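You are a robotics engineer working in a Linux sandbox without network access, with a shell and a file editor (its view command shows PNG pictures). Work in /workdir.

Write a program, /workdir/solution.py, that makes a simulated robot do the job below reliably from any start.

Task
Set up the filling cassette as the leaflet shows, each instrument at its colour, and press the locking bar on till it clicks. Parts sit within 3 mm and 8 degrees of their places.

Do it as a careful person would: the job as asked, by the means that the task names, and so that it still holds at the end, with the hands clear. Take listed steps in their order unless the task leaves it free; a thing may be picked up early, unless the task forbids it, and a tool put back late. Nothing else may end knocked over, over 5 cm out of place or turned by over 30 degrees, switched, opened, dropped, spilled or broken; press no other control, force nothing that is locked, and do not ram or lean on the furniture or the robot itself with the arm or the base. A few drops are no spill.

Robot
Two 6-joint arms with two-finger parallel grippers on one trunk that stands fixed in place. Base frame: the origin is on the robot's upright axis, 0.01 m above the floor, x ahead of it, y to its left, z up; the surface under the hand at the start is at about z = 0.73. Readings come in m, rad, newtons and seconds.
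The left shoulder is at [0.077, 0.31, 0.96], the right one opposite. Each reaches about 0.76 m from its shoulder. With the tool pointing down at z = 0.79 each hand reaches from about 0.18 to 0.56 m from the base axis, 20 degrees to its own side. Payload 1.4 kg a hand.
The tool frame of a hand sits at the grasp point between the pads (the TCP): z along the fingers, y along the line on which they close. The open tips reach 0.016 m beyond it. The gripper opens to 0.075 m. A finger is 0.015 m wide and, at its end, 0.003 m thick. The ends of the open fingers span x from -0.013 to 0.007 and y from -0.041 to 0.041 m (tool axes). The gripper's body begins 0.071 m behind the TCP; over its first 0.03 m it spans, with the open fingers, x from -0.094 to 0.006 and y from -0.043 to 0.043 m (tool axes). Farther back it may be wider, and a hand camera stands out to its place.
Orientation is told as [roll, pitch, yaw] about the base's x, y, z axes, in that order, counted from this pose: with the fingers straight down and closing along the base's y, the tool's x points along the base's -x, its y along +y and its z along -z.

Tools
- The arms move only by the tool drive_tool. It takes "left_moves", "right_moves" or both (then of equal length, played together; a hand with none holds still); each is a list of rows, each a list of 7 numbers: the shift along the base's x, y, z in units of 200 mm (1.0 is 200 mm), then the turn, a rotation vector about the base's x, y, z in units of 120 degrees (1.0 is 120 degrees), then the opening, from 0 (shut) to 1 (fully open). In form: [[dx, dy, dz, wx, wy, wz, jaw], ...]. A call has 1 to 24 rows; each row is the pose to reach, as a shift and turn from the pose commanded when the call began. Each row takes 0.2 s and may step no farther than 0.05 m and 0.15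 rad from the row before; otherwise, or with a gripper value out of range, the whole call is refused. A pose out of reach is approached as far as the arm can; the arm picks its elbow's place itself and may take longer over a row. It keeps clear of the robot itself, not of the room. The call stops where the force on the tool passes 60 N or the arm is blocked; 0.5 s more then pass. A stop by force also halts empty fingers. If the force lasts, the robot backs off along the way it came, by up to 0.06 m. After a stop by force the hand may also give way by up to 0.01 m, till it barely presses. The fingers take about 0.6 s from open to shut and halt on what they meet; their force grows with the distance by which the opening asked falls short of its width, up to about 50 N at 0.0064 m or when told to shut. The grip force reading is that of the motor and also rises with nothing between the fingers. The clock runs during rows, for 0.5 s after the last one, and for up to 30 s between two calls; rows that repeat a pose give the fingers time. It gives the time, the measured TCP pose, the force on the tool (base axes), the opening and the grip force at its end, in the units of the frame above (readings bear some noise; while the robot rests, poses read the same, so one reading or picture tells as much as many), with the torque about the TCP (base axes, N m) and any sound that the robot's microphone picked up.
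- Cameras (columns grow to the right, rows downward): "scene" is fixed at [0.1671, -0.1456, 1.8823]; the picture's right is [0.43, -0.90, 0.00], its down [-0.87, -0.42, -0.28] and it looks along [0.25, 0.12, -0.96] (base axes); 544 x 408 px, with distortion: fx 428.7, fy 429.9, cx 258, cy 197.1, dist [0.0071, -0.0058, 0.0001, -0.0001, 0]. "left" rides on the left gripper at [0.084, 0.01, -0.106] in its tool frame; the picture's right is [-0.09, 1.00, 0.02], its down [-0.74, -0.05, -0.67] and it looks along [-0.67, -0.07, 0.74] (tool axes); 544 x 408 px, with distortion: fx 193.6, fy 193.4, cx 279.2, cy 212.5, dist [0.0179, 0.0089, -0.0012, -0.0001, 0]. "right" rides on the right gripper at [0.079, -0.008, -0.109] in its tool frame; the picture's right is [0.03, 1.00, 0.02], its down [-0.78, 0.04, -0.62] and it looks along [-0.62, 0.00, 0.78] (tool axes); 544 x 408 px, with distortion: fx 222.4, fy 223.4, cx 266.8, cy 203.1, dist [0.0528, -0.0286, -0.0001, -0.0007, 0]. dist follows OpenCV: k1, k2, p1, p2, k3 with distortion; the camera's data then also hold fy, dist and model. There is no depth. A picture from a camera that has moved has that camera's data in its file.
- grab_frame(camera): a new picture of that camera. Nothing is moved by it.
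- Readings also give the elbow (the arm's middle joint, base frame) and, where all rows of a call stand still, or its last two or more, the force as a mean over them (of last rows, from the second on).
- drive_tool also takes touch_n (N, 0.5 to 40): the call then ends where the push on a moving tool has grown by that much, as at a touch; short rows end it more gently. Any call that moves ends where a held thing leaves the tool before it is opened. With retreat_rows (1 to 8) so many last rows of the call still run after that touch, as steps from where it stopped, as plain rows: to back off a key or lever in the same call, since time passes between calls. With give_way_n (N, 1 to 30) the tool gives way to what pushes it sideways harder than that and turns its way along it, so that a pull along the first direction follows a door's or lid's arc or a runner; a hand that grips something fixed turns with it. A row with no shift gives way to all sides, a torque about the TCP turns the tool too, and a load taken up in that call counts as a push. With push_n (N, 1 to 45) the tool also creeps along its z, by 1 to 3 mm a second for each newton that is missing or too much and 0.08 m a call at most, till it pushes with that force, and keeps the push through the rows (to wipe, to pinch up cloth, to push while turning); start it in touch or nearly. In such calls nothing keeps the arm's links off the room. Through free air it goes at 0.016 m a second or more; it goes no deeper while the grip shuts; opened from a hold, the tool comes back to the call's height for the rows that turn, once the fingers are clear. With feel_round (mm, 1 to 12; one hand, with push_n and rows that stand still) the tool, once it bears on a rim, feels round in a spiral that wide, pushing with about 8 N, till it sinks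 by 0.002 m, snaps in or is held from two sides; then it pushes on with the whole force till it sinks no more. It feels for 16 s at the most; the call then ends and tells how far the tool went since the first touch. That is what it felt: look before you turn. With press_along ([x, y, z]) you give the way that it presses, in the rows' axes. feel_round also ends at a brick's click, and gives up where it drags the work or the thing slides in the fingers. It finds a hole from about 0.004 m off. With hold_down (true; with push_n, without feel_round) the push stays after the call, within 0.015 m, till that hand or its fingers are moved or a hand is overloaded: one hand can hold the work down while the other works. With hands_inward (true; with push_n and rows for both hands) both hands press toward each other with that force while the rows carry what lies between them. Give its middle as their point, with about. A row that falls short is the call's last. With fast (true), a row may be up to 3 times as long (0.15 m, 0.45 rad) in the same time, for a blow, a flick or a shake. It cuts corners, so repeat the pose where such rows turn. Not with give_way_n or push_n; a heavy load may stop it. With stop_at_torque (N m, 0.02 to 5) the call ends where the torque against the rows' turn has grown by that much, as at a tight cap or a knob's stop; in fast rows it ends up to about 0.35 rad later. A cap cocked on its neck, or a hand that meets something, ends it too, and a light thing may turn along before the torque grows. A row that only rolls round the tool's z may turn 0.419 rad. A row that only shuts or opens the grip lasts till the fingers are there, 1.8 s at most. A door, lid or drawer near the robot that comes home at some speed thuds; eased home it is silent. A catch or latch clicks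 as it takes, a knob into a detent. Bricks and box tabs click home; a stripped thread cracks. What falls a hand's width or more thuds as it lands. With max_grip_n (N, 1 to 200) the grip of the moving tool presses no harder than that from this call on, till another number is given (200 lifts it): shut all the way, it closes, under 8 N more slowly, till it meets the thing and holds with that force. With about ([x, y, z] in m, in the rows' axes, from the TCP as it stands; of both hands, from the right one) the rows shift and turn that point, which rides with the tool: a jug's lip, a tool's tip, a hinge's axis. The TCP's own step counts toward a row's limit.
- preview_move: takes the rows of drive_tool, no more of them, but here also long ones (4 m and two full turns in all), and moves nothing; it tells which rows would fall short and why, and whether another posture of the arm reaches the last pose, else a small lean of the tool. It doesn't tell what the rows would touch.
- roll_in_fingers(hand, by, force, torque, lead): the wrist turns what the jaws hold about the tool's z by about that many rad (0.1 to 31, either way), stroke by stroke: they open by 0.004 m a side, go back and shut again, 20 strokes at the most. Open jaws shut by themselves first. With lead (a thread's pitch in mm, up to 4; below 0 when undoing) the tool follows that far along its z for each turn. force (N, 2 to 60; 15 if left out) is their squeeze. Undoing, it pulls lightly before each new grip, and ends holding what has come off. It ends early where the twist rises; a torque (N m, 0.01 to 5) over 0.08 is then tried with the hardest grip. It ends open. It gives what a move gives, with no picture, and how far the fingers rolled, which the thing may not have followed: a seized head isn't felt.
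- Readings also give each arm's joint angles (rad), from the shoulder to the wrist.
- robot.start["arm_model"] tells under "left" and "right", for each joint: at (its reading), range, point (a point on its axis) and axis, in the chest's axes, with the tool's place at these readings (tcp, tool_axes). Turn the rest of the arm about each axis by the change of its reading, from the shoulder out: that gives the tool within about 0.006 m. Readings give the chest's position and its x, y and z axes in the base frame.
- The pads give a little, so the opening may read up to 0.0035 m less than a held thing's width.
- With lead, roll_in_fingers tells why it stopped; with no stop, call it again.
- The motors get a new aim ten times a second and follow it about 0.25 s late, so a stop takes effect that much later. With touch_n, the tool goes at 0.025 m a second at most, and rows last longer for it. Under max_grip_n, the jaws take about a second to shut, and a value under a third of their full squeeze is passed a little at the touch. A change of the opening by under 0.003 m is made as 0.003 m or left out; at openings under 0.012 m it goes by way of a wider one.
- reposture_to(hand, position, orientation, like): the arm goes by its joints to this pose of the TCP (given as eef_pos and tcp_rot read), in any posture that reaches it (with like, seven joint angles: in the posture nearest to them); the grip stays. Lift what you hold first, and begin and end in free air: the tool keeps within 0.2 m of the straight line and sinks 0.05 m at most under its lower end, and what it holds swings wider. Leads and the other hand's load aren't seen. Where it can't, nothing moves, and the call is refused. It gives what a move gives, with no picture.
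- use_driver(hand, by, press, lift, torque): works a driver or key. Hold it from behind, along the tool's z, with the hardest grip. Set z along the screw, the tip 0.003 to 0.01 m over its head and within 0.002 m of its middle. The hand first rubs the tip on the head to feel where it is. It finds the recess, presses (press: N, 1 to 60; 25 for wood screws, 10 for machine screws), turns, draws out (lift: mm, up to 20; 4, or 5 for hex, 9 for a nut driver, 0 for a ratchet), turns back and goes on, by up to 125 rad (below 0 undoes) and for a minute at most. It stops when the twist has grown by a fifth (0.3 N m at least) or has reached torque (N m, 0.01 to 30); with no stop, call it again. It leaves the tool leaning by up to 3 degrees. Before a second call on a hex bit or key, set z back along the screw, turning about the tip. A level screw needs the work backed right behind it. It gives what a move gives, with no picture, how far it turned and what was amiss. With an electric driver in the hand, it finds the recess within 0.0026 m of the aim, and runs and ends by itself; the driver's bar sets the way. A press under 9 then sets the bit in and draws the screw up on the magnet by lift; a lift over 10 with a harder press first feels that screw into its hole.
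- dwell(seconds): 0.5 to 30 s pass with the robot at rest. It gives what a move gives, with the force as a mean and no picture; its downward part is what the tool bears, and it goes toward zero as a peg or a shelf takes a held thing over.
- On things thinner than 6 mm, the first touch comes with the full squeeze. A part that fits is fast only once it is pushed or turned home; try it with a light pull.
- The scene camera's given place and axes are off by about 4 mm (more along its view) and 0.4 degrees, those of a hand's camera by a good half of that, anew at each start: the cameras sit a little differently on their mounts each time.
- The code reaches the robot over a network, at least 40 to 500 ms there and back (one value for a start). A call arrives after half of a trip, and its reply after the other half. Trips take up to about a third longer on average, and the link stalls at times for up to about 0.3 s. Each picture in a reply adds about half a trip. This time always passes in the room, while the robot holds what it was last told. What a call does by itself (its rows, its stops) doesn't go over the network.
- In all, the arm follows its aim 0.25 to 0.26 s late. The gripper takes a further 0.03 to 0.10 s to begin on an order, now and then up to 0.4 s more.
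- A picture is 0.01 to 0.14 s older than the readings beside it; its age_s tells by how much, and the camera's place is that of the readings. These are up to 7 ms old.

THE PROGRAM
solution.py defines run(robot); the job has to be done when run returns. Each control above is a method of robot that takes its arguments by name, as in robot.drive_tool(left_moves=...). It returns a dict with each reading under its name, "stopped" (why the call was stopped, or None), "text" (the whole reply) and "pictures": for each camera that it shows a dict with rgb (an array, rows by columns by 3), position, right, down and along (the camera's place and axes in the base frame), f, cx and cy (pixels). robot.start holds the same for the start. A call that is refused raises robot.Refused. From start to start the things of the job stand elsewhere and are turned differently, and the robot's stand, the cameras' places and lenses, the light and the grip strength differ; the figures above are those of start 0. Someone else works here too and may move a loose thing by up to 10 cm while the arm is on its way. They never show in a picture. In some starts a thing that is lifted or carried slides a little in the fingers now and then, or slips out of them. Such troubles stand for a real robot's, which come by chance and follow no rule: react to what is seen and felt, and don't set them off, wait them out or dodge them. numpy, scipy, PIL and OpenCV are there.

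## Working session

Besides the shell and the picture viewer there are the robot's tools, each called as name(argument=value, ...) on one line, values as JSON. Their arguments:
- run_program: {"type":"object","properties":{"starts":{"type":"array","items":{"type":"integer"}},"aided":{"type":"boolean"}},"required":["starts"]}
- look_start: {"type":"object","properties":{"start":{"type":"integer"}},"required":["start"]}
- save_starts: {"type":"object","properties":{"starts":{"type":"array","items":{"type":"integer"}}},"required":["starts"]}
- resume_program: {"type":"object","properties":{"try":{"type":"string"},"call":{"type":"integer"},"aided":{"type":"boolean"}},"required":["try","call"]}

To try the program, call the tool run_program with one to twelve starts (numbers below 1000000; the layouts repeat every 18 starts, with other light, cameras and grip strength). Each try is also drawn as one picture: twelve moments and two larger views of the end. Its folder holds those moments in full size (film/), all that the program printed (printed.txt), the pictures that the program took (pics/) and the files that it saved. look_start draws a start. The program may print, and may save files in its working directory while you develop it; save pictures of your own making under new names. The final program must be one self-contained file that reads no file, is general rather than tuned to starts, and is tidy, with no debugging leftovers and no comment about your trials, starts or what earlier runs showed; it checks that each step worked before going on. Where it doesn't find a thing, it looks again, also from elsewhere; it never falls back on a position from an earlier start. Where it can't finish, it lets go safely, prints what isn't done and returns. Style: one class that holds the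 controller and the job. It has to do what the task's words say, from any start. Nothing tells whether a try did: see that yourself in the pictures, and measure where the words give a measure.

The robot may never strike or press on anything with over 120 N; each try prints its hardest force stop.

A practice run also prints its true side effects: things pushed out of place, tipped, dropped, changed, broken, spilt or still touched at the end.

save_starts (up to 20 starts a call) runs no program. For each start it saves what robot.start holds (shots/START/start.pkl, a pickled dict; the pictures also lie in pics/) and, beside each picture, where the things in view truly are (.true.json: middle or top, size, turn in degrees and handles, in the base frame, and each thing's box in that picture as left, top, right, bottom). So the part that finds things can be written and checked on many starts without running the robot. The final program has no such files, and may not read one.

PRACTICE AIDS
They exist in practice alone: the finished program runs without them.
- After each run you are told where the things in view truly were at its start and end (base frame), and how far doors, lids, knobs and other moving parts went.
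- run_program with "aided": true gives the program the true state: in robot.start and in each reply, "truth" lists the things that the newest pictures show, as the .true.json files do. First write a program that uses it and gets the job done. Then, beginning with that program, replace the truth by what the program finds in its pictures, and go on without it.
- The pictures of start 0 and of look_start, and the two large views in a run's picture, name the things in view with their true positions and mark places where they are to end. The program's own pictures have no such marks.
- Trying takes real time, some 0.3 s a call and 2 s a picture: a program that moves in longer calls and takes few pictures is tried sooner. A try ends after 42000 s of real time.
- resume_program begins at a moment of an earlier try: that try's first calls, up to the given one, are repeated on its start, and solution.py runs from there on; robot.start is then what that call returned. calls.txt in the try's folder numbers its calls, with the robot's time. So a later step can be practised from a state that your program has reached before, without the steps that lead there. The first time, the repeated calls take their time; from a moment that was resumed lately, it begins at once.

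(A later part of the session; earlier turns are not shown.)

View /workdir/v/a.png

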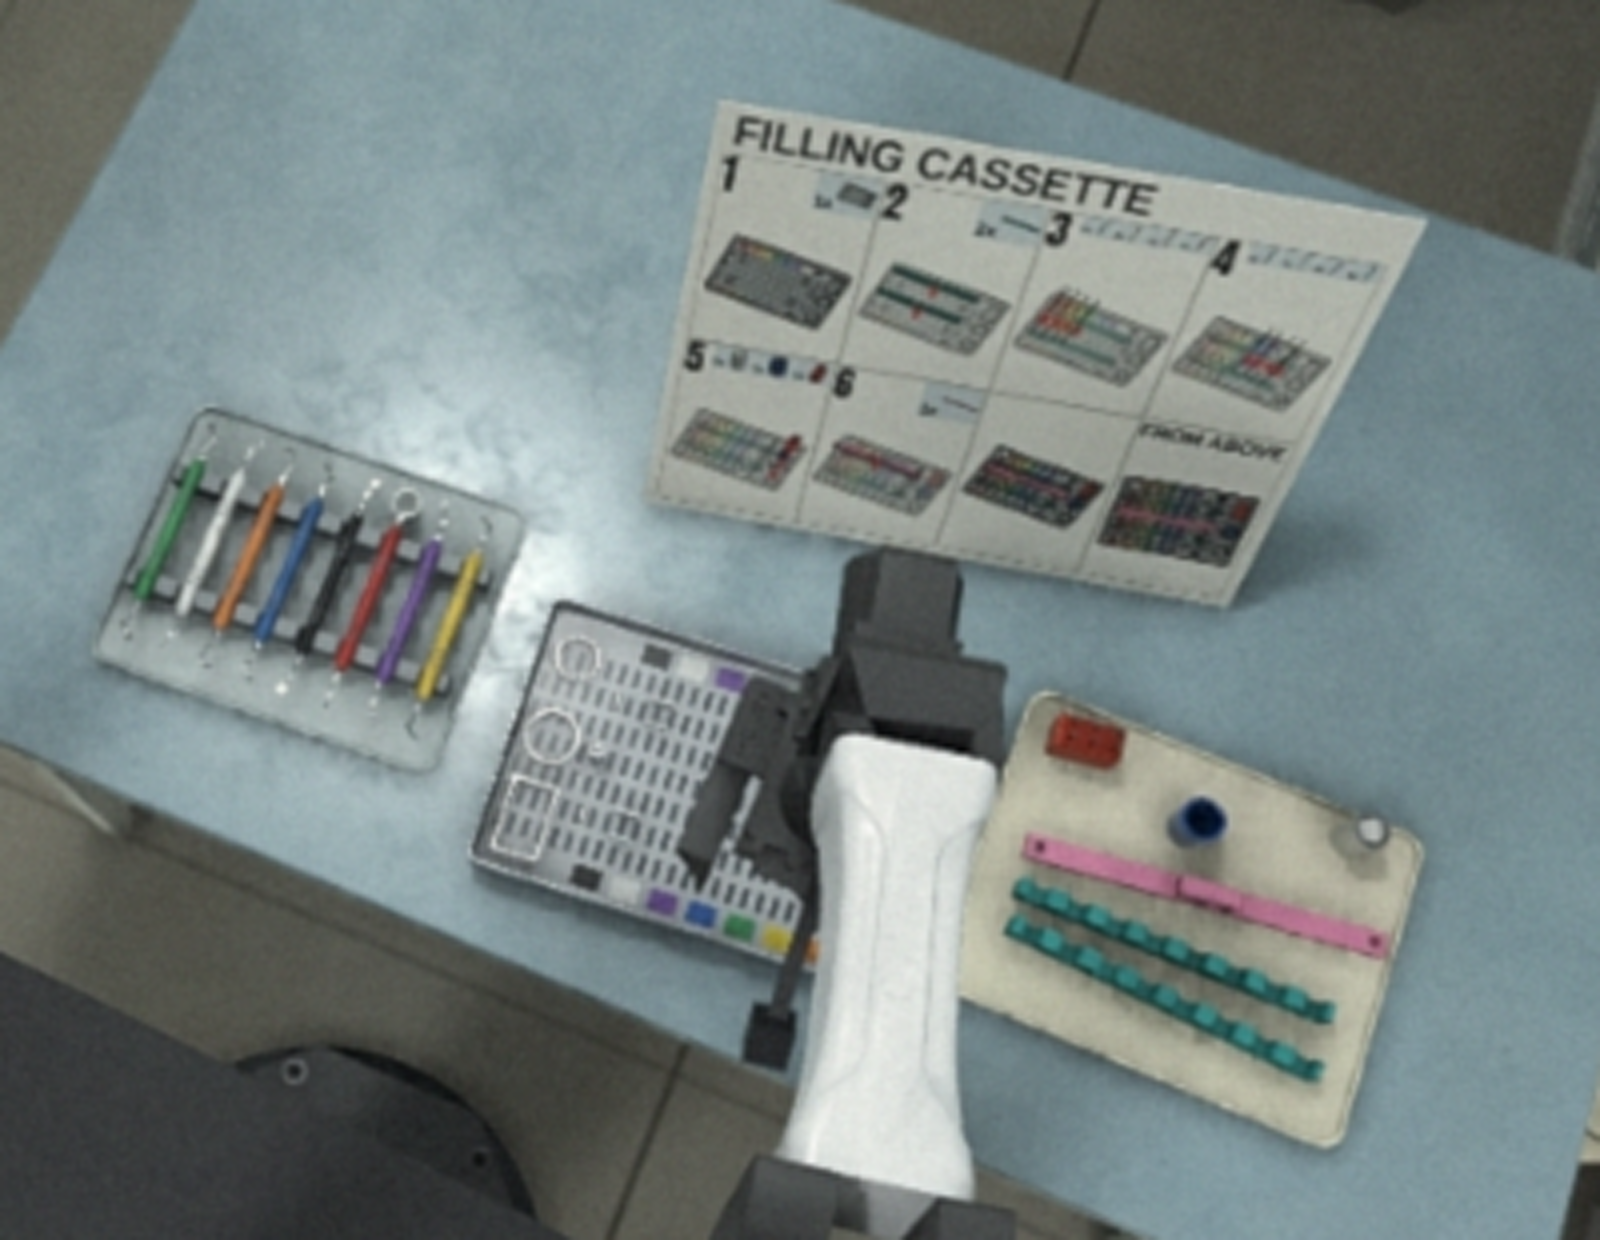

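View /workdir/v/b.png

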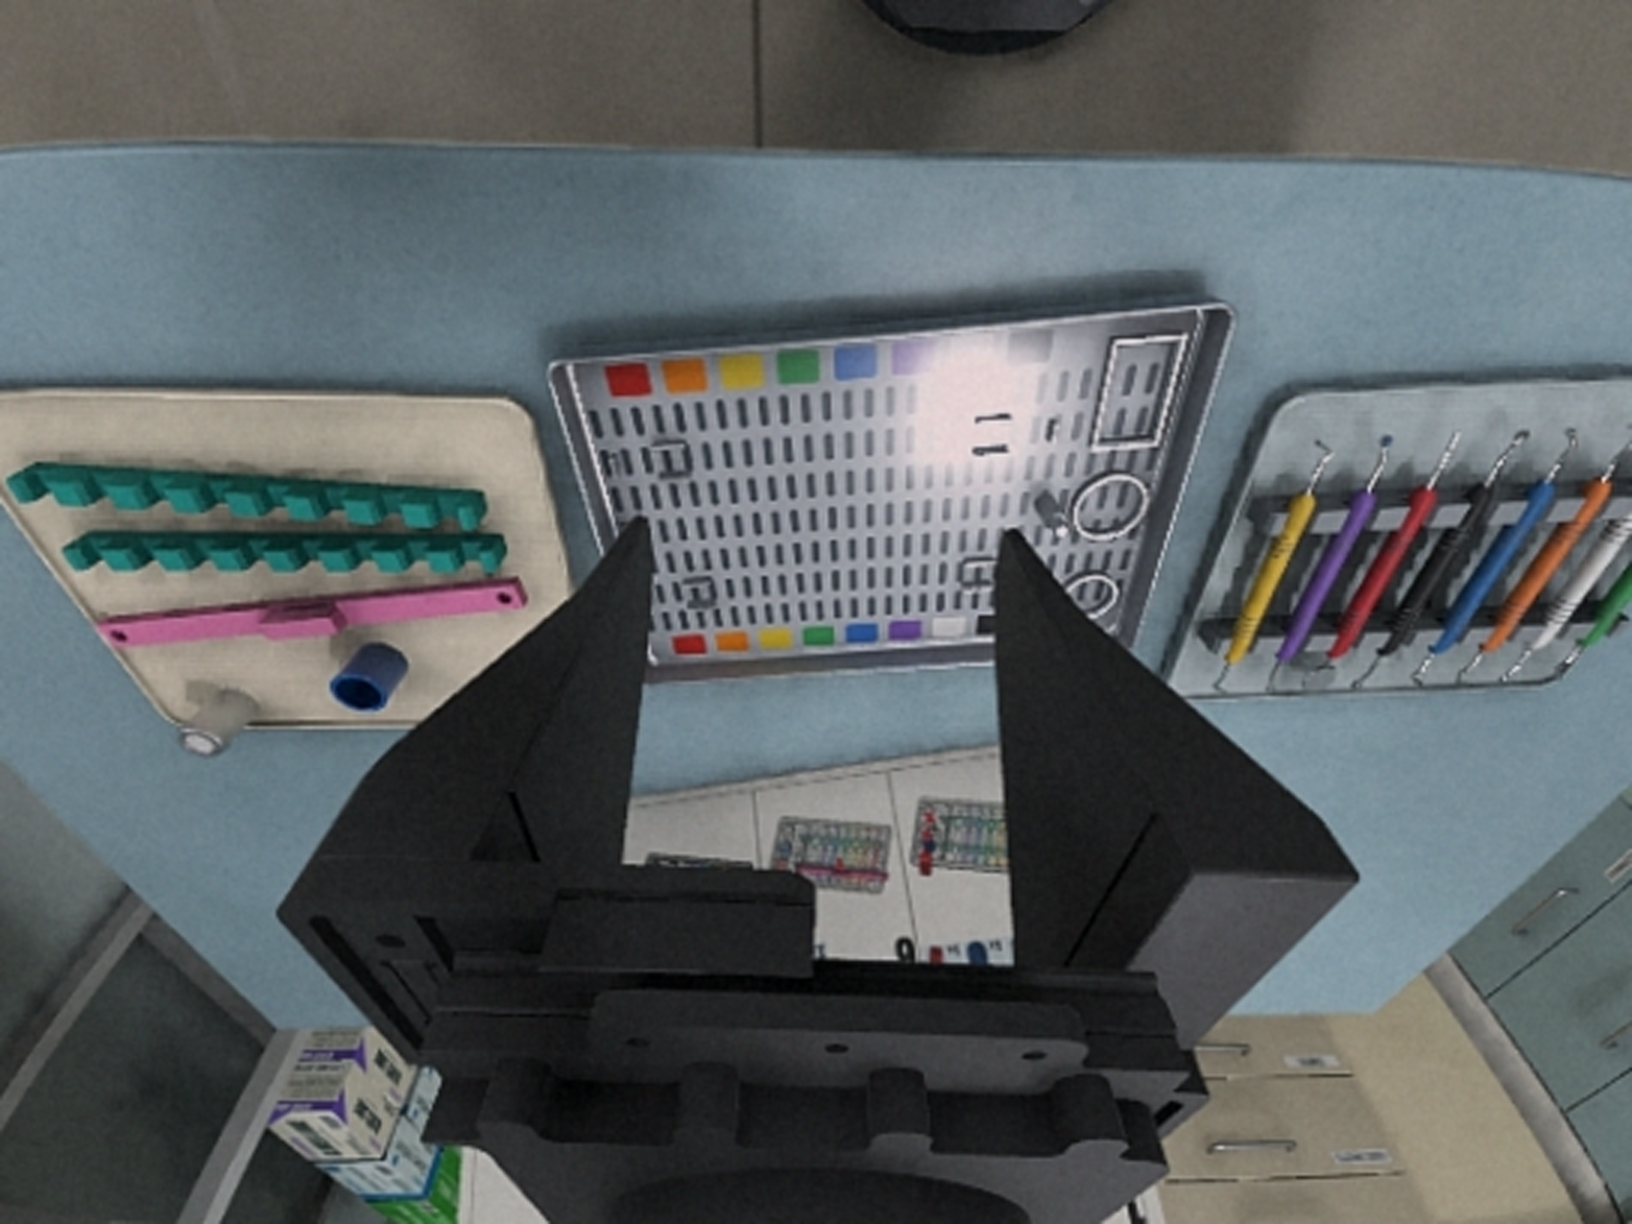

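View /workdir/v/m0.png

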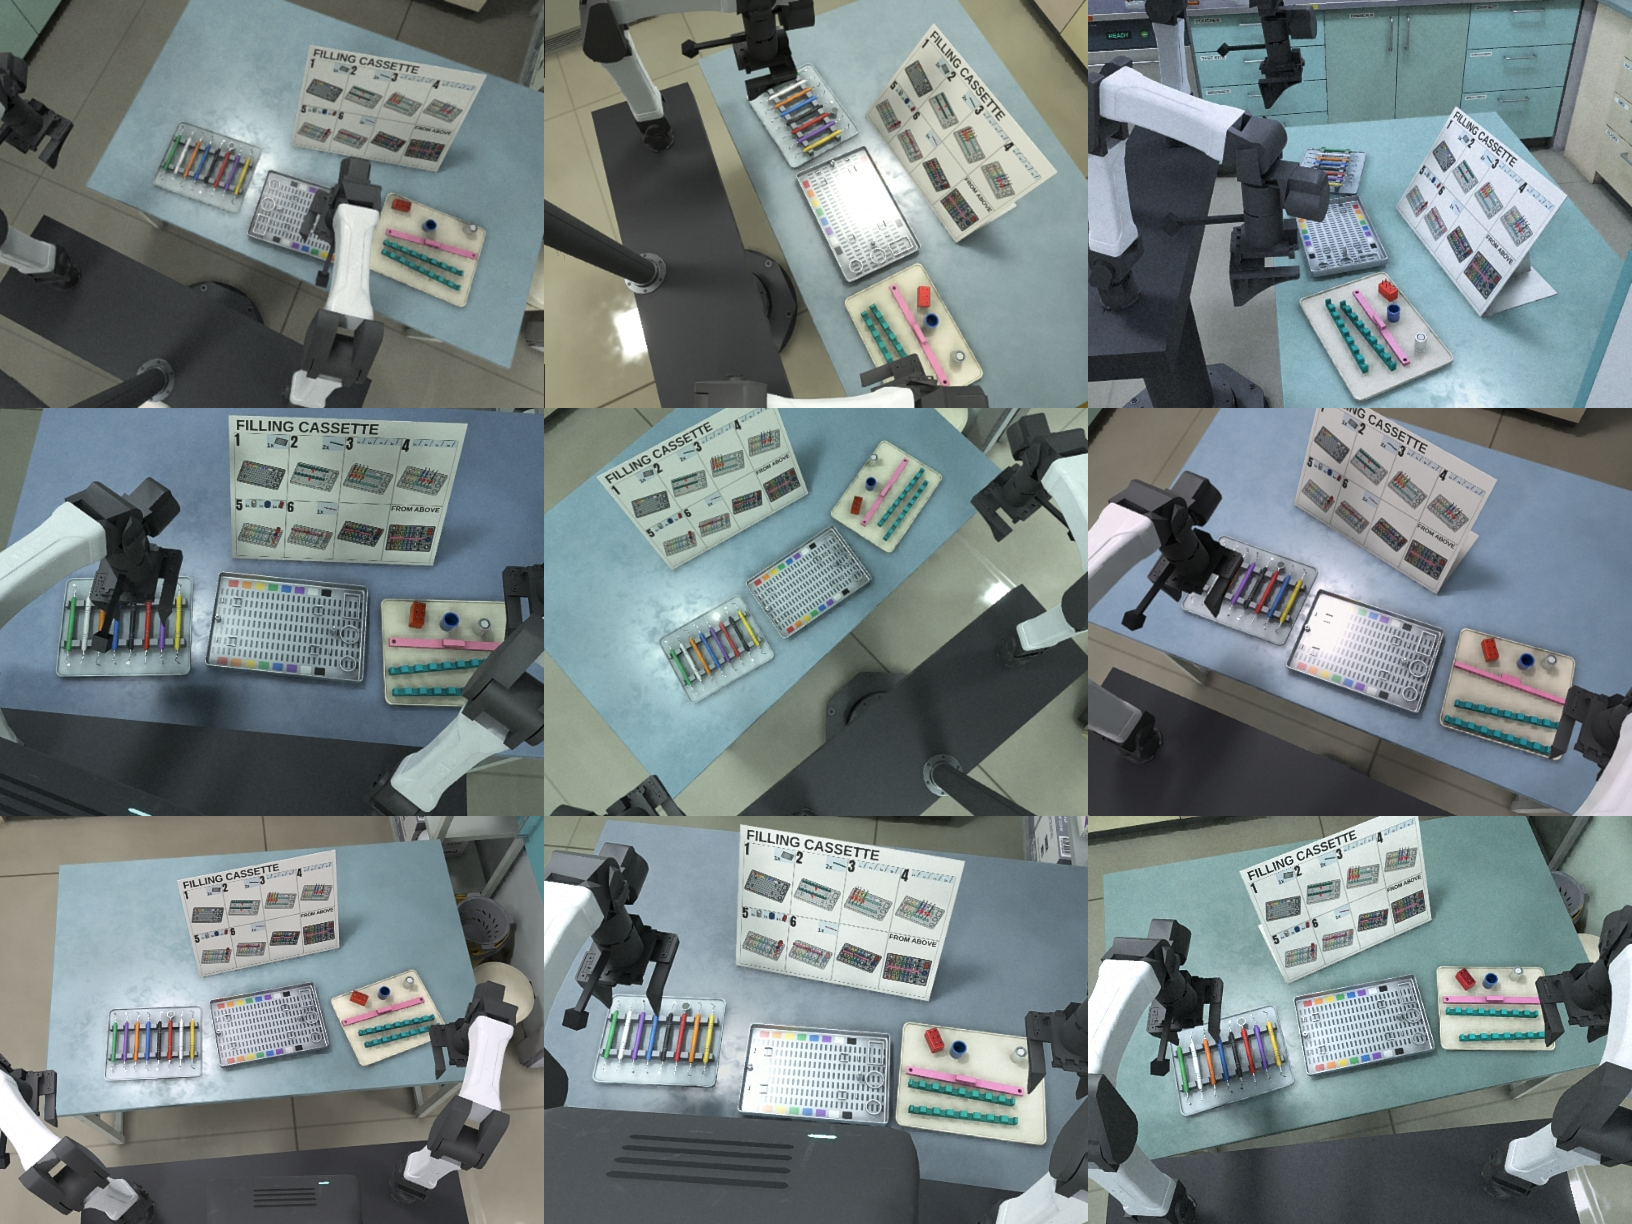

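View /workdir/v/m1.png

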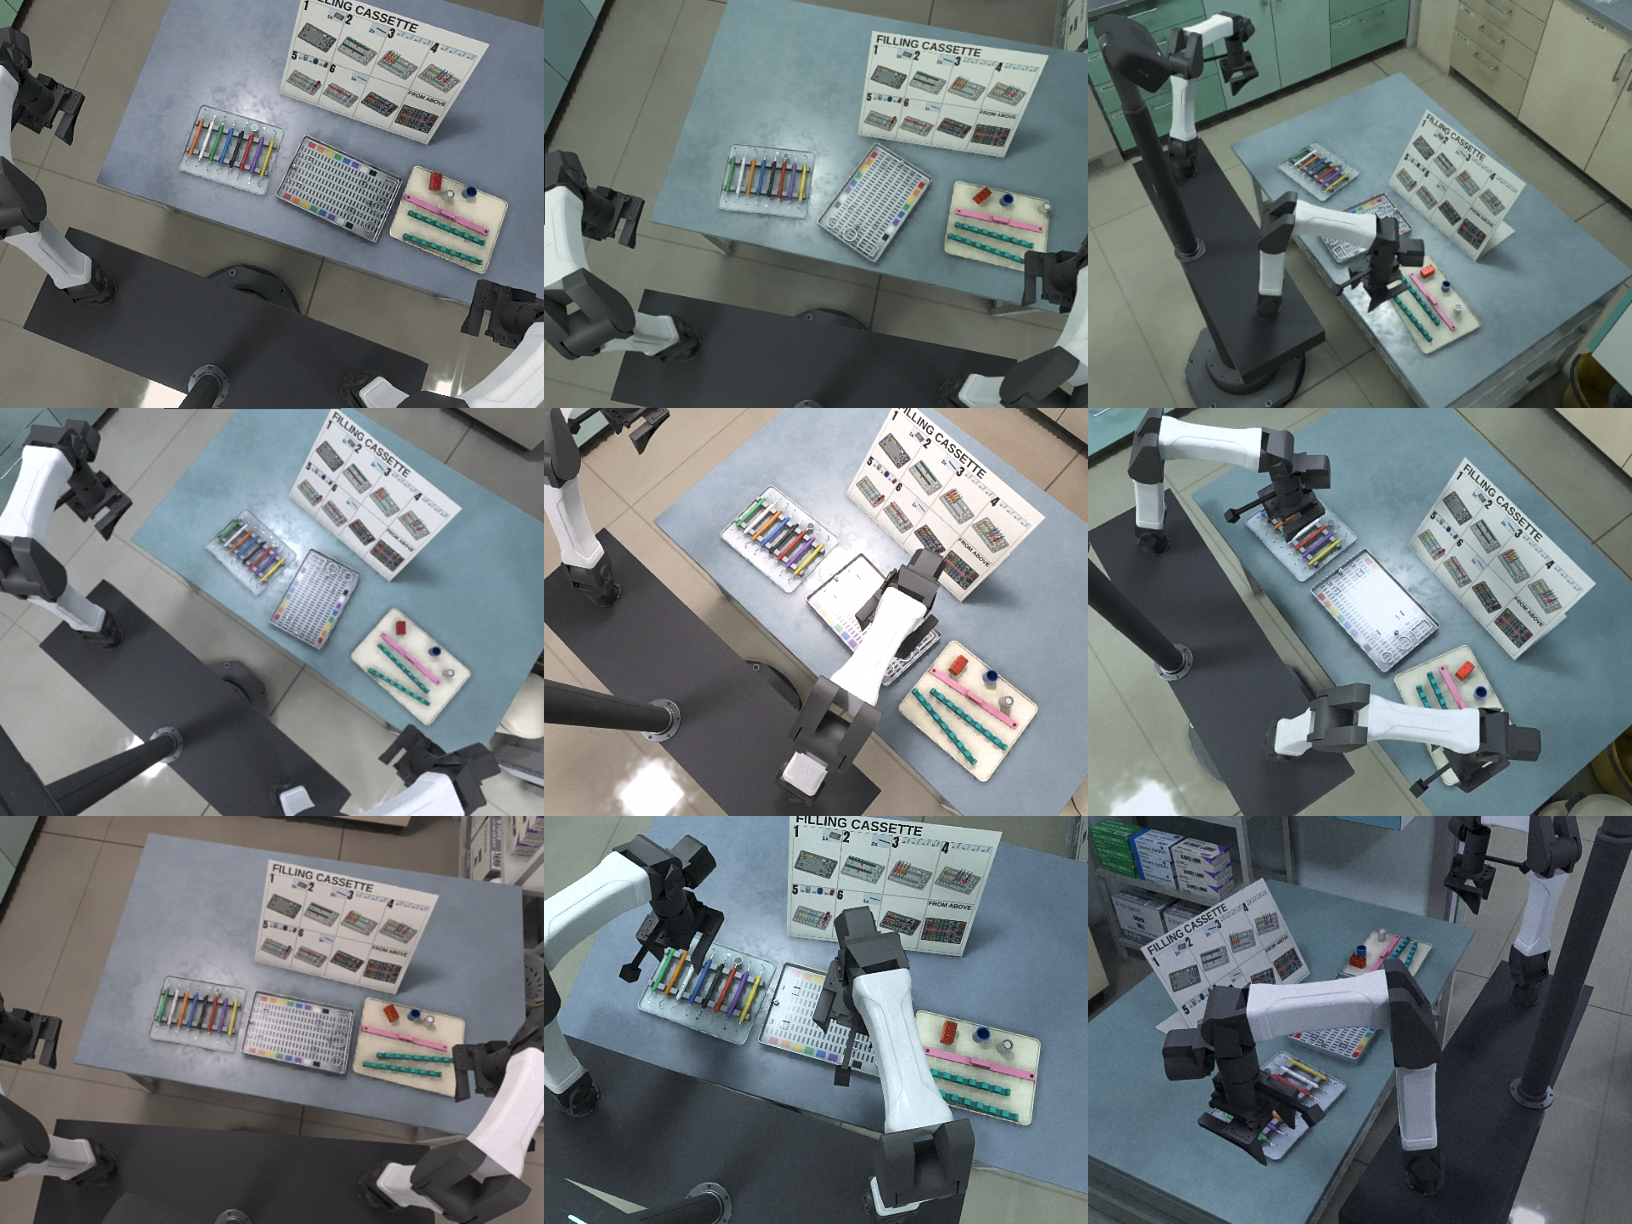

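```bash
cd /workdir; cat > tab.py <<'E'
import json,pickle,collections
T=collections.defaultdict(list)
for i in range(18):
    seen={}
    for c in ['scene','left','right']:
        for t in json.load(open(f'shots/{i}/pics/000_{c}.true.json'))['things']:
            seen[(t['name'],tuple(t['centre']))]=t
    for (n,_),t in seen.items(): T[n].append((i,t))
for n,l in T.items():
    print(n)
    for i,t in l: print('  ',i,t['centre'],t['size'],t['yaw'],t['tilt'],t['foot_top_z'],{k:v for k,v in t.items() if k not in('name','centre','size','yaw','tilt','foot_top_z','box')} or '')
E
python3 tab.py > tab.txt; grep -n '^[a-z]' tab.txt; awk '/^[a-z]/{p=($0~/cassette|rail|mirror|green|yellow|stand|cup|pellet|bar|tray|leaflet/)} p' tab.txt
python3 -c "
import pickle,numpy as np
for i in range(18):
    d=pickle.load(open(f'shots/{i}/start.pkl','rb'))
    p=d['pictures']
    print(i,d['left_eef_pos'],d['right_eef_pos'],d['left_tcp_rot'],p['scene']['position'],p['scene']['f'],p['left']['f'],p['right']['f'],d['chest position'])
"
```

```text
1:filling cassette
20:silicone rail
57:red mirror
76:orange explorer
95:yellow pocket probe
114:green excavator
133:blue plugger
152:purple burnisher
171:white liner applicator
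190:black composite paddle
209:red bur stand
228:liner cup
247:pellet holder
266:locking bar
285:cream fittings tray
299:grey drying tray
filling cassette
   0 [0.468, -0.162, 0.749] [0.301, 0.197, 0.037] 98.0 0 [0.73, 0.767] 
   1 [0.45, 0.002, 0.751] [0.306, 0.2, 0.038] -86.0 0 [0.732, 0.77] 
   2 [0.469, 0.002, 0.753] [0.269, 0.176, 0.033] -80.0 0 [0.737, 0.77] 
   3 [0.394, -0.124, 0.752] [0.305, 0.2, 0.037] -91.0 0 [0.733, 0.771] 
   4 [0.505, -0.053, 0.76] [0.279, 0.183, 0.034] -94.0 0 [0.743, 0.778] 
   5 [0.414, 0.006, 0.761] [0.299, 0.196, 0.037] -87.0 0 [0.743, 0.78] 
   6 [0.527, -0.026, 0.761] [0.302, 0.198, 0.037] -83.0 0 [0.742, 0.779] 
   7 [0.358, 0.003, 0.761] [0.283, 0.185, 0.035] -87.0 0 [0.744, 0.779] 
   8 [0.441, -0.083, 0.749] [0.306, 0.201, 0.038] -84.0 0 [0.731, 0.768] 
   9 [0.494, -0.132, 0.753] [0.281, 0.184, 0.034] -95.0 0 [0.736, 0.771] 
   10 [0.506, -0.07, 0.756] [0.289, 0.189, 0.035] 155.0 0 [0.738, 0.774] 
   11 [0.479, -0.121, 0.749] [0.279, 0.183, 0.034] 178.0 0 [0.732, 0.767] 
   12 [0.524, -0.045, 0.758] [0.268, 0.176, 0.033] 11.0 0 [0.741, 0.774] 
   13 [0.456, -0.171, 0.75] [0.293, 0.192, 0.036] -96.0 0 [0.732, 0.768] 
   14 [0.439, -0.115, 0.754] [0.295, 0.193, 0.036] -84.0 0 [0.736, 0.772] 
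   15 [0.448, -0.131, 0.76] [0.285, 0.187, 0.035] -98.0 0 [0.743, 0.778] 
   16 [0.393, -0.106, 0.753] [0.306, 0.201, 0.038] -88.0 0 [0.734, 0.772] 
   17 [0.468, -0.118, 0.768] [0.3, 0.196, 0.037] -85.0 0 [0.75, 0.787] 
silicone rail
   0 [0.468, -0.479, 0.747] [0.216, 0.012, 0.021] 89.0 0 [0.736, 0.757] 
   0 [0.501, -0.474, 0.747] [0.216, 0.012, 0.021] 93.0 0 [0.736, 0.757] 
   1 [0.385, -0.34, 0.749] [0.219, 0.013, 0.021] 97.0 0 [0.738, 0.759] 
   1 [0.416, -0.331, 0.749] [0.219, 0.013, 0.021] -79.0 0 [0.738, 0.759] 
   2 [0.466, -0.325, 0.752] [0.193, 0.011, 0.019] 108.0 0 [0.743, 0.761] 
   2 [0.507, -0.329, 0.752] [0.193, 0.011, 0.019] 116.0 0 [0.743, 0.761] 
   3 [0.289, -0.443, 0.75] [0.219, 0.013, 0.021] 96.0 0 [0.74, 0.761] 
   3 [0.339, -0.434, 0.75] [0.219, 0.013, 0.021] 101.0 0 [0.74, 0.761] 
   4 [0.497, -0.378, 0.759] [0.2, 0.012, 0.019] 106.0 0 [0.749, 0.769] 
   4 [0.534, -0.392, 0.759] [0.2, 0.012, 0.019] -76.0 0 [0.749, 0.769] 
   5 [0.347, -0.31, 0.759] [0.215, 0.012, 0.021] 95.0 0 [0.749, 0.77] 
   5 [0.393, -0.318, 0.759] [0.215, 0.012, 0.021] -80.0 0 [0.749, 0.77] 
   6 [0.463, -0.393, 0.759] [0.216, 0.012, 0.021] 100.0 0 [0.748, 0.769] 
   6 [0.494, -0.381, 0.759] [0.216, 0.012, 0.021] 98.0 0 [0.748, 0.769] 
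   7 [0.311, -0.283, 0.759] [0.203, 0.012, 0.02] 91.0 0 [0.75, 0.769] 
   7 [0.355, -0.279, 0.759] [0.203, 0.012, 0.02] 87.0 0 [0.75, 0.769] 
   8 [0.374, -0.419, 0.747] [0.22, 0.013, 0.021] -94.0 0 [0.737, 0.758] 
   8 [0.437, -0.398, 0.747] [0.22, 0.013, 0.021] 82.0 0 [0.737, 0.758] 
   9 [0.435, -0.427, 0.752] [0.201, 0.012, 0.019] 90.0 0 [0.742, 0.762] 
   9 [0.49, -0.421, 0.752] [0.201, 0.012, 0.019] 87.0 0 [0.742, 0.762] 
   10 [0.428, -0.379, 0.754] [0.207, 0.012, 0.02] 80.0 0 [0.744, 0.764] 
   10 [0.468, -0.395, 0.754] [0.207, 0.012, 0.02] 83.0 0 [0.744, 0.764] 
   11 [0.424, -0.468, 0.748] [0.2, 0.012, 0.019] 92.0 0 [0.739, 0.758] 
   11 [0.478, -0.438, 0.748] [0.2, 0.012, 0.019] 90.0 0 [0.739, 0.758] 
   12 [0.473, -0.393, 0.757] [0.192, 0.011, 0.018] -81.0 0 [0.748, 0.766] 
   12 [0.524, -0.37, 0.757] [0.192, 0.011, 0.018] 84.0 0 [0.748, 0.766] 
   13 [0.369, -0.463, 0.748] [0.21, 0.012, 0.02] 81.0 0 [0.738, 0.758] 
   13 [0.42, -0.495, 0.748] [0.21, 0.012, 0.02] 93.0 0 [0.738, 0.758] 
   14 [0.39, -0.447, 0.752] [0.212, 0.012, 0.02] -102.0 0 [0.742, 0.762] 
   14 [0.43, -0.435, 0.752] [0.212, 0.012, 0.02] 77.0 0 [0.742, 0.762] 
   15 [0.361, -0.411, 0.759] [0.205, 0.012, 0.02] 86.0 0 [0.749, 0.769] 
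   15 [0.396, -0.449, 0.759] [0.205, 0.012, 0.02] 90.0 0 [0.749, 0.769] 
   16 [0.305, -0.424, 0.751] [0.22, 0.013, 0.021] 91.0 0 [0.74, 0.761] 
   16 [0.347, -0.399, 0.751] [0.22, 0.013, 0.021] 93.0 0 [0.74, 0.761] 
   17 [0.429, -0.41, 0.767] [0.215, 0.012, 0.021] 102.0 0 [0.756, 0.777] 
   17 [0.478, -0.425, 0.767] [0.215, 0.012, 0.021] 93.0 0 [0.756, 0.777] 
red mirror
   0 [0.487, 0.116, 0.752] [0.021, 0.171, 0.01] -84.0 5 [0.746, 0.758] 
   1 [0.427, 0.271, 0.754] [0.021, 0.174, 0.011] -79.0 6 [0.748, 0.76] 
   2 [0.457, 0.268, 0.756] [0.019, 0.153, 0.009] -103.0 6 [0.751, 0.762] 
   3 [0.373, 0.153, 0.755] [0.021, 0.174, 0.011] -84.0 6 [0.749, 0.762] 
   4 [0.51, 0.2, 0.763] [0.019, 0.159, 0.01] -98.0 6 [0.758, 0.769] 
   5 [0.45, 0.264, 0.765] [0.021, 0.171, 0.01] -89.0 6 [0.758, 0.771] 
   6 [0.499, 0.244, 0.764] [0.021, 0.172, 0.01] -92.0 6 [0.758, 0.77] 
   7 [0.393, 0.281, 0.764] [0.02, 0.161, 0.01] -85.0 5 [0.759, 0.77] 
   8 [0.397, 0.192, 0.753] [0.021, 0.174, 0.011] -79.0 5 [0.747, 0.759] 
   9 [0.498, 0.126, 0.756] [0.019, 0.16, 0.01] -87.0 6 [0.751, 0.762] 
   10 [0.517, 0.193, 0.759] [0.02, 0.165, 0.01] -87.0 6 [0.753, 0.765] 
   11 [0.495, 0.144, 0.752] [0.019, 0.159, 0.01] -76.0 6 [0.747, 0.758] 
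   12 [0.511, 0.163, 0.761] [0.018, 0.153, 0.009] -95.0 6 [0.755, 0.766] 
   13 [0.459, 0.107, 0.753] [0.02, 0.167, 0.01] -89.0 6 [0.747, 0.759] 
   14 [0.412, 0.15, 0.757] [0.02, 0.168, 0.01] -82.0 6 [0.751, 0.763] 
   15 [0.481, 0.109, 0.763] [0.02, 0.163, 0.01] -96.0 6 [0.757, 0.769] 
   16 [0.378, 0.154, 0.756] [0.021, 0.175, 0.011] -91.0 6 [0.75, 0.763] 
   17 [0.449, 0.17, 0.772] [0.021, 0.171, 0.01] -95.0 5 [0.765, 0.778] 
yellow pocket probe
   0 [0.494, 0.056, 0.752] [0.017, 0.173, 0.01] -84.0 6 [0.746, 0.758] 
   1 [0.439, 0.211, 0.754] [0.017, 0.175, 0.011] -79.0 6 [0.748, 0.76] 
   2 [0.446, 0.216, 0.756] [0.015, 0.154, 0.009] -103.0 6 [0.751, 0.762] 
   3 [0.38, 0.094, 0.755] [0.017, 0.175, 0.011] -84.0 6 [0.749, 0.761] 
   4 [0.503, 0.145, 0.763] [0.016, 0.16, 0.01] -98.0 6 [0.758, 0.769] 
   5 [0.452, 0.204, 0.765] [0.017, 0.172, 0.01] -89.0 6 [0.759, 0.771] 
   6 [0.498, 0.184, 0.764] [0.017, 0.173, 0.01] -92.0 6 [0.758, 0.77] 
   7 [0.398, 0.225, 0.764] [0.016, 0.162, 0.01] -85.0 6 [0.759, 0.77] 
   8 [0.41, 0.131, 0.753] [0.017, 0.176, 0.011] -79.0 6 [0.747, 0.759] 
   9 [0.502, 0.07, 0.756] [0.016, 0.161, 0.01] -87.0 6 [0.751, 0.762] 
   10 [0.521, 0.135, 0.759] [0.016, 0.166, 0.01] -87.0 6 [0.753, 0.765] 
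   11 [0.51, 0.09, 0.752] [0.016, 0.16, 0.01] -76.0 6 [0.747, 0.758] 
   12 [0.507, 0.11, 0.761] [0.015, 0.154, 0.009] -95.0 6 [0.756, 0.766] 
   13 [0.461, 0.049, 0.753] [0.017, 0.168, 0.01] -89.0 6 [0.747, 0.759] 
   14 [0.421, 0.092, 0.757] [0.017, 0.169, 0.01] -82.0 6 [0.751, 0.763] 
   15 [0.475, 0.052, 0.763] [0.016, 0.164, 0.01] -96.0 6 [0.758, 0.769] 
   16 [0.377, 0.093, 0.756] [0.017, 0.176, 0.011] -91.0 6 [0.75, 0.762] 
   17 [0.445, 0.109, 0.772] [0.017, 0.172, 0.01] -95.0 6 [0.766, 0.778] 
green excavator
   0 [0.471, 0.266, 0.752] [0.011, 0.168, 0.01] -84.0 6 [0.746, 0.758] 
   1 [0.399, 0.421, 0.754] [0.011, 0.171, 0.011] -79.0 6 [0.748, 0.76] 
   2 [0.487, 0.399, 0.756] [0.01, 0.151, 0.009] -103.0 6 [0.751, 0.761] 
   3 [0.357, 0.305, 0.755] [0.011, 0.171, 0.011] -84.0 6 [0.75, 0.761] 
   4 [0.529, 0.337, 0.763] [0.01, 0.156, 0.01] -98.0 6 [0.758, 0.769] 
   5 [0.447, 0.413, 0.765] [0.011, 0.168, 0.01] -89.0 6 [0.759, 0.77] 
   6 [0.506, 0.395, 0.764] [0.011, 0.169, 0.01] -92.0 6 [0.758, 0.77] 
   7 [0.381, 0.421, 0.764] [0.01, 0.158, 0.01] -85.0 5 [0.759, 0.77] 
   8 [0.368, 0.342, 0.753] [0.011, 0.171, 0.011] -79.0 6 [0.747, 0.759] 
   9 [0.495, 0.21, 0.756] [0.01, 0.157, 0.01] -87.0 6 [0.751, 0.762] 
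   10 [0.509, 0.338, 0.759] [0.01, 0.162, 0.01] -87.0 6 [0.754, 0.765] 
   11 [0.462, 0.28, 0.752] [0.01, 0.156, 0.01] -76.0 6 [0.747, 0.758] 
   12 [0.522, 0.296, 0.761] [0.01, 0.15, 0.009] -95.0 6 [0.756, 0.766] 
   13 [0.456, 0.253, 0.753] [0.011, 0.164, 0.01] -89.0 6 [0.748, 0.759] 
   14 [0.404, 0.209, 0.757] [0.011, 0.165, 0.01] 98.0 6 [0.752, 0.763] 
   15 [0.497, 0.251, 0.763] [0.01, 0.16, 0.01] -96.0 6 [0.758, 0.769] 
   16 [0.382, 0.306, 0.756] [0.011, 0.172, 0.011] -91.0 6 [0.751, 0.762] 
   17 [0.463, 0.319, 0.772] [0.011, 0.168, 0.01] -95.0 6 [0.766, 0.777] 
red bur stand
   0 [0.608, -0.372, 0.756] [0.025, 0.046, 0.039] 10.0 0 [0.736, 0.776] 
   1 [0.515, -0.25, 0.758] [0.025, 0.046, 0.04] 154.0 0 [0.738, 0.778] 
   2 [0.563, -0.217, 0.761] [0.022, 0.041, 0.035] -148.0 0 [0.743, 0.778] 
   3 [0.438, -0.378, 0.76] [0.025, 0.046, 0.04] 85.0 0 [0.74, 0.78] 
   4 [0.589, -0.282, 0.768] [0.023, 0.042, 0.037] 37.0 0 [0.749, 0.786] 
   5 [0.512, -0.244, 0.769] [0.025, 0.045, 0.039] -58.0 0 [0.749, 0.788] 
   6 [0.582, -0.289, 0.768] [0.025, 0.046, 0.04] 151.0 0 [0.748, 0.788] 
   7 [0.456, -0.222, 0.768] [0.023, 0.043, 0.037] 116.0 0 [0.75, 0.787] 
   8 [0.53, -0.35, 0.757] [0.025, 0.046, 0.04] 116.0 0 [0.737, 0.777] 
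   9 [0.594, -0.361, 0.761] [0.023, 0.043, 0.037] 99.0 0 [0.742, 0.779] 
   10 [0.571, -0.355, 0.763] [0.024, 0.044, 0.038] -131.0 0 [0.744, 0.782] 
   11 [0.556, -0.377, 0.757] [0.023, 0.042, 0.037] -91.0 0 [0.739, 0.775] 
   12 [0.613, -0.296, 0.765] [0.022, 0.041, 0.035] -54.0 0 [0.748, 0.783] 
   13 [0.503, -0.401, 0.757] [0.024, 0.044, 0.038] 92.0 0 [0.738, 0.777] 
   14 [0.529, -0.378, 0.761] [0.024, 0.045, 0.039] 101.0 0 [0.742, 0.781] 
   15 [0.517, -0.388, 0.768] [0.024, 0.043, 0.037] -65.0 0 [0.749, 0.786] 
   16 [0.441, -0.352, 0.76] [0.025, 0.046, 0.04] 92.0 0 [0.74, 0.78] 
   17 [0.559, -0.34, 0.776] [0.025, 0.045, 0.039] 87.0 0 [0.756, 0.796] 
liner cup
   0 [0.587, -0.458, 0.751] [0.031, 0.031, 0.029] -168.0 0 [0.736, 0.765] 
   1 [0.506, -0.304, 0.753] [0.032, 0.032, 0.03] 144.0 0 [0.738, 0.768] 
   2 [0.566, -0.283, 0.756] [0.028, 0.028, 0.026] 128.0 0 [0.743, 0.769] 
   3 [0.429, -0.441, 0.754] [0.032, 0.032, 0.029] 169.0 0 [0.74, 0.769] 
   4 [0.612, -0.35, 0.763] [0.029, 0.029, 0.027] -16.0 0 [0.749, 0.776] 
   5 [0.516, -0.322, 0.763] [0.031, 0.031, 0.029] 93.0 0 [0.749, 0.778] 
   6 [0.591, -0.36, 0.763] [0.031, 0.031, 0.029] -59.0 0 [0.748, 0.778] 
   7 [0.442, -0.269, 0.763] [0.029, 0.029, 0.027] 9.0 0 [0.75, 0.777] 
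   8 [0.519, -0.409, 0.751] [0.032, 0.032, 0.03] -52.0 0 [0.737, 0.766] 
   9 [0.596, -0.449, 0.756] [0.029, 0.029, 0.027] 13.0 0 [0.742, 0.769] 
   10 [0.569, -0.42, 0.758] [0.03, 0.03, 0.028] 60.0 0 [0.744, 0.772] 
   11 [0.572, -0.449, 0.752] [0.029, 0.029, 0.027] 16.0 0 [0.739, 0.765] 
   12 [0.62, -0.412, 0.761] [0.028, 0.028, 0.026] -109.0 0 [0.748, 0.773] 
   13 [0.533, -0.474, 0.752] [0.03, 0.03, 0.028] -78.0 0 [0.738, 0.767] 
   14 [0.524, -0.444, 0.756] [0.031, 0.031, 0.029] 173.0 0 [0.742, 0.77] 
   15 [0.516, -0.45, 0.763] [0.03, 0.03, 0.028] -172.0 0 [0.749, 0.776] 
   16 [0.458, -0.422, 0.755] [0.032, 0.032, 0.03] -148.0 0 [0.74, 0.77] 
   17 [0.574, -0.389, 0.771] [0.031, 0.031, 0.029] -20.0 0 [0.756, 0.785] 
pellet holder
   0 [0.626, -0.559, 0.754] [0.025, 0.025, 0.036] -9.0 0 [0.736, 0.773] 
   1 [0.529, -0.395, 0.756] [0.025, 0.025, 0.037] 120.0 0 [0.738, 0.775] 
   2 [0.605, -0.368, 0.759] [0.022, 0.022, 0.032] -99.0 0 [0.743, 0.775] 
   3 [0.423, -0.504, 0.758] [0.025, 0.025, 0.037] -104.0 0 [0.74, 0.777] 
   4 [0.66, -0.398, 0.766] [0.023, 0.023, 0.034] -108.0 0 [0.749, 0.783] 
   5 [0.534, -0.368, 0.767] [0.025, 0.025, 0.036] 61.0 0 [0.749, 0.785] 
   6 [0.616, -0.434, 0.767] [0.025, 0.025, 0.036] 88.0 0 [0.748, 0.785] 
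   7 [0.446, -0.388, 0.767] [0.023, 0.023, 0.034] -39.0 0 [0.75, 0.784] 
   8 [0.531, -0.476, 0.755] [0.025, 0.025, 0.037] -56.0 0 [0.737, 0.774] 
   9 [0.57, -0.399, 0.759] [0.023, 0.023, 0.034] 164.0 0 [0.742, 0.776] 
   10 [0.563, -0.521, 0.762] [0.024, 0.024, 0.035] 31.0 0 [0.744, 0.779] 
   11 [0.552, -0.531, 0.755] [0.023, 0.023, 0.034] 173.0 0 [0.739, 0.772] 
   12 [0.593, -0.477, 0.764] [0.022, 0.022, 0.032] -145.0 0 [0.748, 0.78] 
   13 [0.51, -0.536, 0.756] [0.024, 0.024, 0.035] -170.0 0 [0.738, 0.774] 
   14 [0.501, -0.53, 0.76] [0.024, 0.024, 0.036] 8.0 0 [0.742, 0.777] 
   15 [0.499, -0.487, 0.766] [0.024, 0.024, 0.034] -65.0 0 [0.749, 0.783] 
   16 [0.448, -0.476, 0.758] [0.025, 0.025, 0.037] 180.0 0 [0.74, 0.777] 
   17 [0.56, -0.497, 0.774] [0.025, 0.025, 0.036] -76.0 0 [0.756, 0.793] 
locking bar
   0 [0.546, -0.482, 0.747] [0.243, 0.017, 0.021] 99.0 0 [0.736, 0.757] 
   1 [0.471, -0.321, 0.749] [0.247, 0.017, 0.021] 95.0 0 [0.738, 0.759] 
   2 [0.535, -0.305, 0.752] [0.217, 0.015, 0.019] 111.0 0 [0.743, 0.761] 
   3 [0.385, -0.448, 0.75] [0.246, 0.017, 0.021] 92.0 0 [0.74, 0.761] 
   4 [0.574, -0.369, 0.759] [0.225, 0.015, 0.019] 109.0 0 [0.749, 0.769] 
   5 [0.465, -0.305, 0.757] [0.242, 0.017, 0.021] 92.0 90 [0.749, 0.765] 
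   6 [0.54, -0.352, 0.759] [0.244, 0.017, 0.021] 103.0 0 [0.748, 0.769] 
   7 [0.382, -0.286, 0.759] [0.228, 0.016, 0.02] -94.0 0 [0.75, 0.769] 
   8 [0.471, -0.411, 0.747] [0.247, 0.017, 0.021] 84.0 0 [0.737, 0.758] 
   9 [0.523, -0.413, 0.752] [0.226, 0.015, 0.019] -95.0 0 [0.742, 0.762] 
   10 [0.511, -0.407, 0.754] [0.233, 0.016, 0.02] 87.0 0 [0.744, 0.764] 
   11 [0.51, -0.464, 0.748] [0.225, 0.015, 0.019] 89.0 0 [0.739, 0.758] 
   12 [0.56, -0.371, 0.757] [0.216, 0.015, 0.018] 87.0 0 [0.748, 0.766] 
   13 [0.469, -0.476, 0.748] [0.237, 0.016, 0.02] 97.0 0 [0.738, 0.758] 
   14 [0.469, -0.452, 0.752] [0.238, 0.016, 0.02] 80.0 0 [0.742, 0.762] 
   15 [0.449, -0.424, 0.759] [0.23, 0.016, 0.02] 79.0 0 [0.749, 0.769] 
   16 [0.396, -0.433, 0.751] [0.247, 0.017, 0.021] 94.0 0 [0.74, 0.761] 
   17 [0.509, -0.414, 0.767] [0.242, 0.017, 0.021] 96.0 0 [0.756, 0.777] 
cream fittings tray
   0 [0.531, -0.473, 0.736] [0.279, 0.223, 0.011] -87.0 0 [0.73, 0.741] 
   1 [0.455, -0.322, 0.738] [0.287, 0.21, 0.011] -85.0 0 [0.732, 0.743] 
   3 [0.371, -0.445, 0.739] [0.263, 0.218, 0.012] -86.0 0 [0.733, 0.745] 
   4 [0.563, -0.367, 0.749] [0.268, 0.197, 0.011] -73.0 0 [0.743, 0.754] 
   6 [0.525, -0.366, 0.748] [0.269, 0.215, 0.011] -73.0 0 [0.742, 0.754] 
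   7 [0.385, -0.3, 0.749] [0.284, 0.218, 0.01] -91.0 0 [0.744, 0.754] 
   9 [0.516, -0.423, 0.742] [0.258, 0.201, 0.011] -93.0 0 [0.736, 0.747] 
   10 [0.495, -0.406, 0.744] [0.262, 0.208, 0.011] -93.0 0 [0.738, 0.749] 
   11 [0.498, -0.454, 0.738] [0.292, 0.198, 0.011] -94.0 0 [0.732, 0.744] 
   12 [0.546, -0.383, 0.747] [0.292, 0.207, 0.011] -93.0 0 [0.741, 0.753] 
   13 [0.442, -0.482, 0.738] [0.256, 0.225, 0.011] -89.0 0 [0.732, 0.743] 
   15 [0.431, -0.438, 0.748] [0.28, 0.224, 0.011] -100.0 0 [0.743, 0.754] 
   17 [0.494, -0.415, 0.756] [0.251, 0.201, 0.012] -84.0 0 [0.75, 0.762] 
grey drying tray
   2 [0.466, 0.307, 0.749] [0.232, 0.186, 0.024] -103.0 0 [0.737, 0.761] 
   5 [0.449, 0.308, 0.756] [0.258, 0.207, 0.027] -89.0 0 [0.743, 0.77] 
   8 [0.389, 0.236, 0.744] [0.264, 0.211, 0.027] -79.0 0 [0.731, 0.758] 
   14 [0.406, 0.194, 0.749] [0.255, 0.204, 0.026] -82.0 0 [0.736, 0.762] 
   16 [0.38, 0.199, 0.748] [0.264, 0.211, 0.027] -91.0 0 [0.734, 0.762] 
0 [0.2686, 0.4497, 0.9831] [0.3687, -0.2084, 0.9495] [0.011, 0.0, 0.004] [ 0.1671 -0.1456  1.8823] 428.7 193.6 222.4 [0.0001, 0.0, 0.9601]
1 [0.2885, 0.2704, 1.0158] [0.2991, -0.3998, 0.9486] [-0.003, -0.004, -0.002] [ 0.2351 -0.2924  1.789 ] 441.1 220.7 251.6 [-0.0003, 0.0, 0.96]
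2 [0.3211, 0.2295, 1.0138] [0.2952, -0.4077, 0.974] [0.007, 0.005, -0.005] [ 0.4241 -1.0853  1.5791] 563.9 222.0 217.6 [-0.0001, -0.0001, 0.96]
3 [0.3139, 0.1132, 0.9513] [0.332, -0.52, 0.951] [-0.009, 0.0, -0.004] [ 0.0206 -0.1236  1.8045] 563.9 223.9 218.9 [0.0001, 0.0, 0.9601]
4 [0.2398, 0.4843, 0.9958] [0.2781, -0.4359, 0.9889] [0.009, 0.0, 0.005] [0.2552 0.0914 1.8939] 444.7 218.2 235.2 [0.0001, -0.0001, 0.9597]
5 [0.3074, 0.2885, 0.9864] [0.2958, -0.4028, 0.9829] [0.002, -0.002, -0.005] [ 0.0975 -0.1192  1.8106] 502.1 220.2 223.5 [0.0001, 0.0001, 0.9602]
6 [0.2371, 0.4879, 1.0213] [0.2813, -0.4335, 0.9897] [0.007, 0.002, 0.004] [-0.0278  0.0186  2.1856] 552.8 200.3 200.4 [0.0, -0.0, 0.96]
7 [0.3284, 0.2854, 1.0251] [0.3032, -0.3862, 0.9593] [0.007, -0.004, -0.002] [-0.0261 -0.0396  1.7767] 554.7 185.8 227.1 [-0.0, -0.0, 0.9601]
8 [0.3666, 0.2469, 0.949] [0.2769, -0.4404, 1.0078] [0.005, -0.007, -0.005] [ 0.0671 -0.0323  1.7748] 451.0 230.8 218.9 [0.0001, -0.0001, 0.96]
9 [0.337, 0.5118, 0.9541] [0.2536, -0.4719, 0.9928] [0.012, 0.0, 0.003] [ 0.2102 -0.0489  1.8835] 443.4 232.6 218.7 [0.0001, 0.0, 0.9599]
10 [0.2472, 0.4831, 0.9569] [0.2745, -0.4441, 0.9566] [0.009, 0.003, 0.005] [ 0.1403 -0.0226  1.8794] 433.4 247.6 183.3 [0.0001, 0.0, 0.96]
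11 [0.3282, 0.5228, 0.9512] [0.2607, -0.4634, 0.9715] [0.009, -0.002, 0.005] [-0.1476 -1.0663  2.2235] 563.9 239.2 219.8 [0.0002, -0.0, 0.96]
12 [0.2486, 0.4754, 1.0063] [0.2707, -0.4479, 0.9588] [0.007, 0.003, 0.002] [ 0.2329 -0.1149  1.8704] 379.2 220.6 235.2 [0.0001, 0.0001, 0.96]
13 [0.345, 0.5013, 0.9497] [0.3721, -0.232, 0.9501] [0.011, -0.002, 0.005] [ 0.1447 -0.2824  1.8721] 473.1 199.8 233.5 [0.0, -0.0001, 0.9599]
14 [0.317, 0.1075, 0.9781] [0.3144, -0.5372, 0.9537] [0.002, -0.005, -0.004] [ 0.1014 -0.5403  2.0947] 558.3 195.7 254.9 [-0.0, -0.0, 0.96]
15 [0.27, 0.4547, 0.9598] [0.2517, -0.4684, 1.015] [0.009, -0.002, 0.007] [ 0.0953 -0.0411  1.8614] 417.1 221.4 207.1 [-0.0002, 0.0001, 0.9599]
16 [0.3461, 0.193, 0.952] [0.2977, -0.1502, 1.0054] [0.004, -0.007, -0.005] [ 0.0835 -0.1591  1.796 ] 485.2 229.6 201.1 [-0.0001, -0.0001, 0.9599]
17 [0.2599, 0.4603, 1.0172] [0.2607, -0.4624, 0.9887] [0.01, 0.0, 0.005] [-0.107   0.8673  1.7365] 558.3 198.0 209.1 [-0.0, 0.0001, 0.9601]
```

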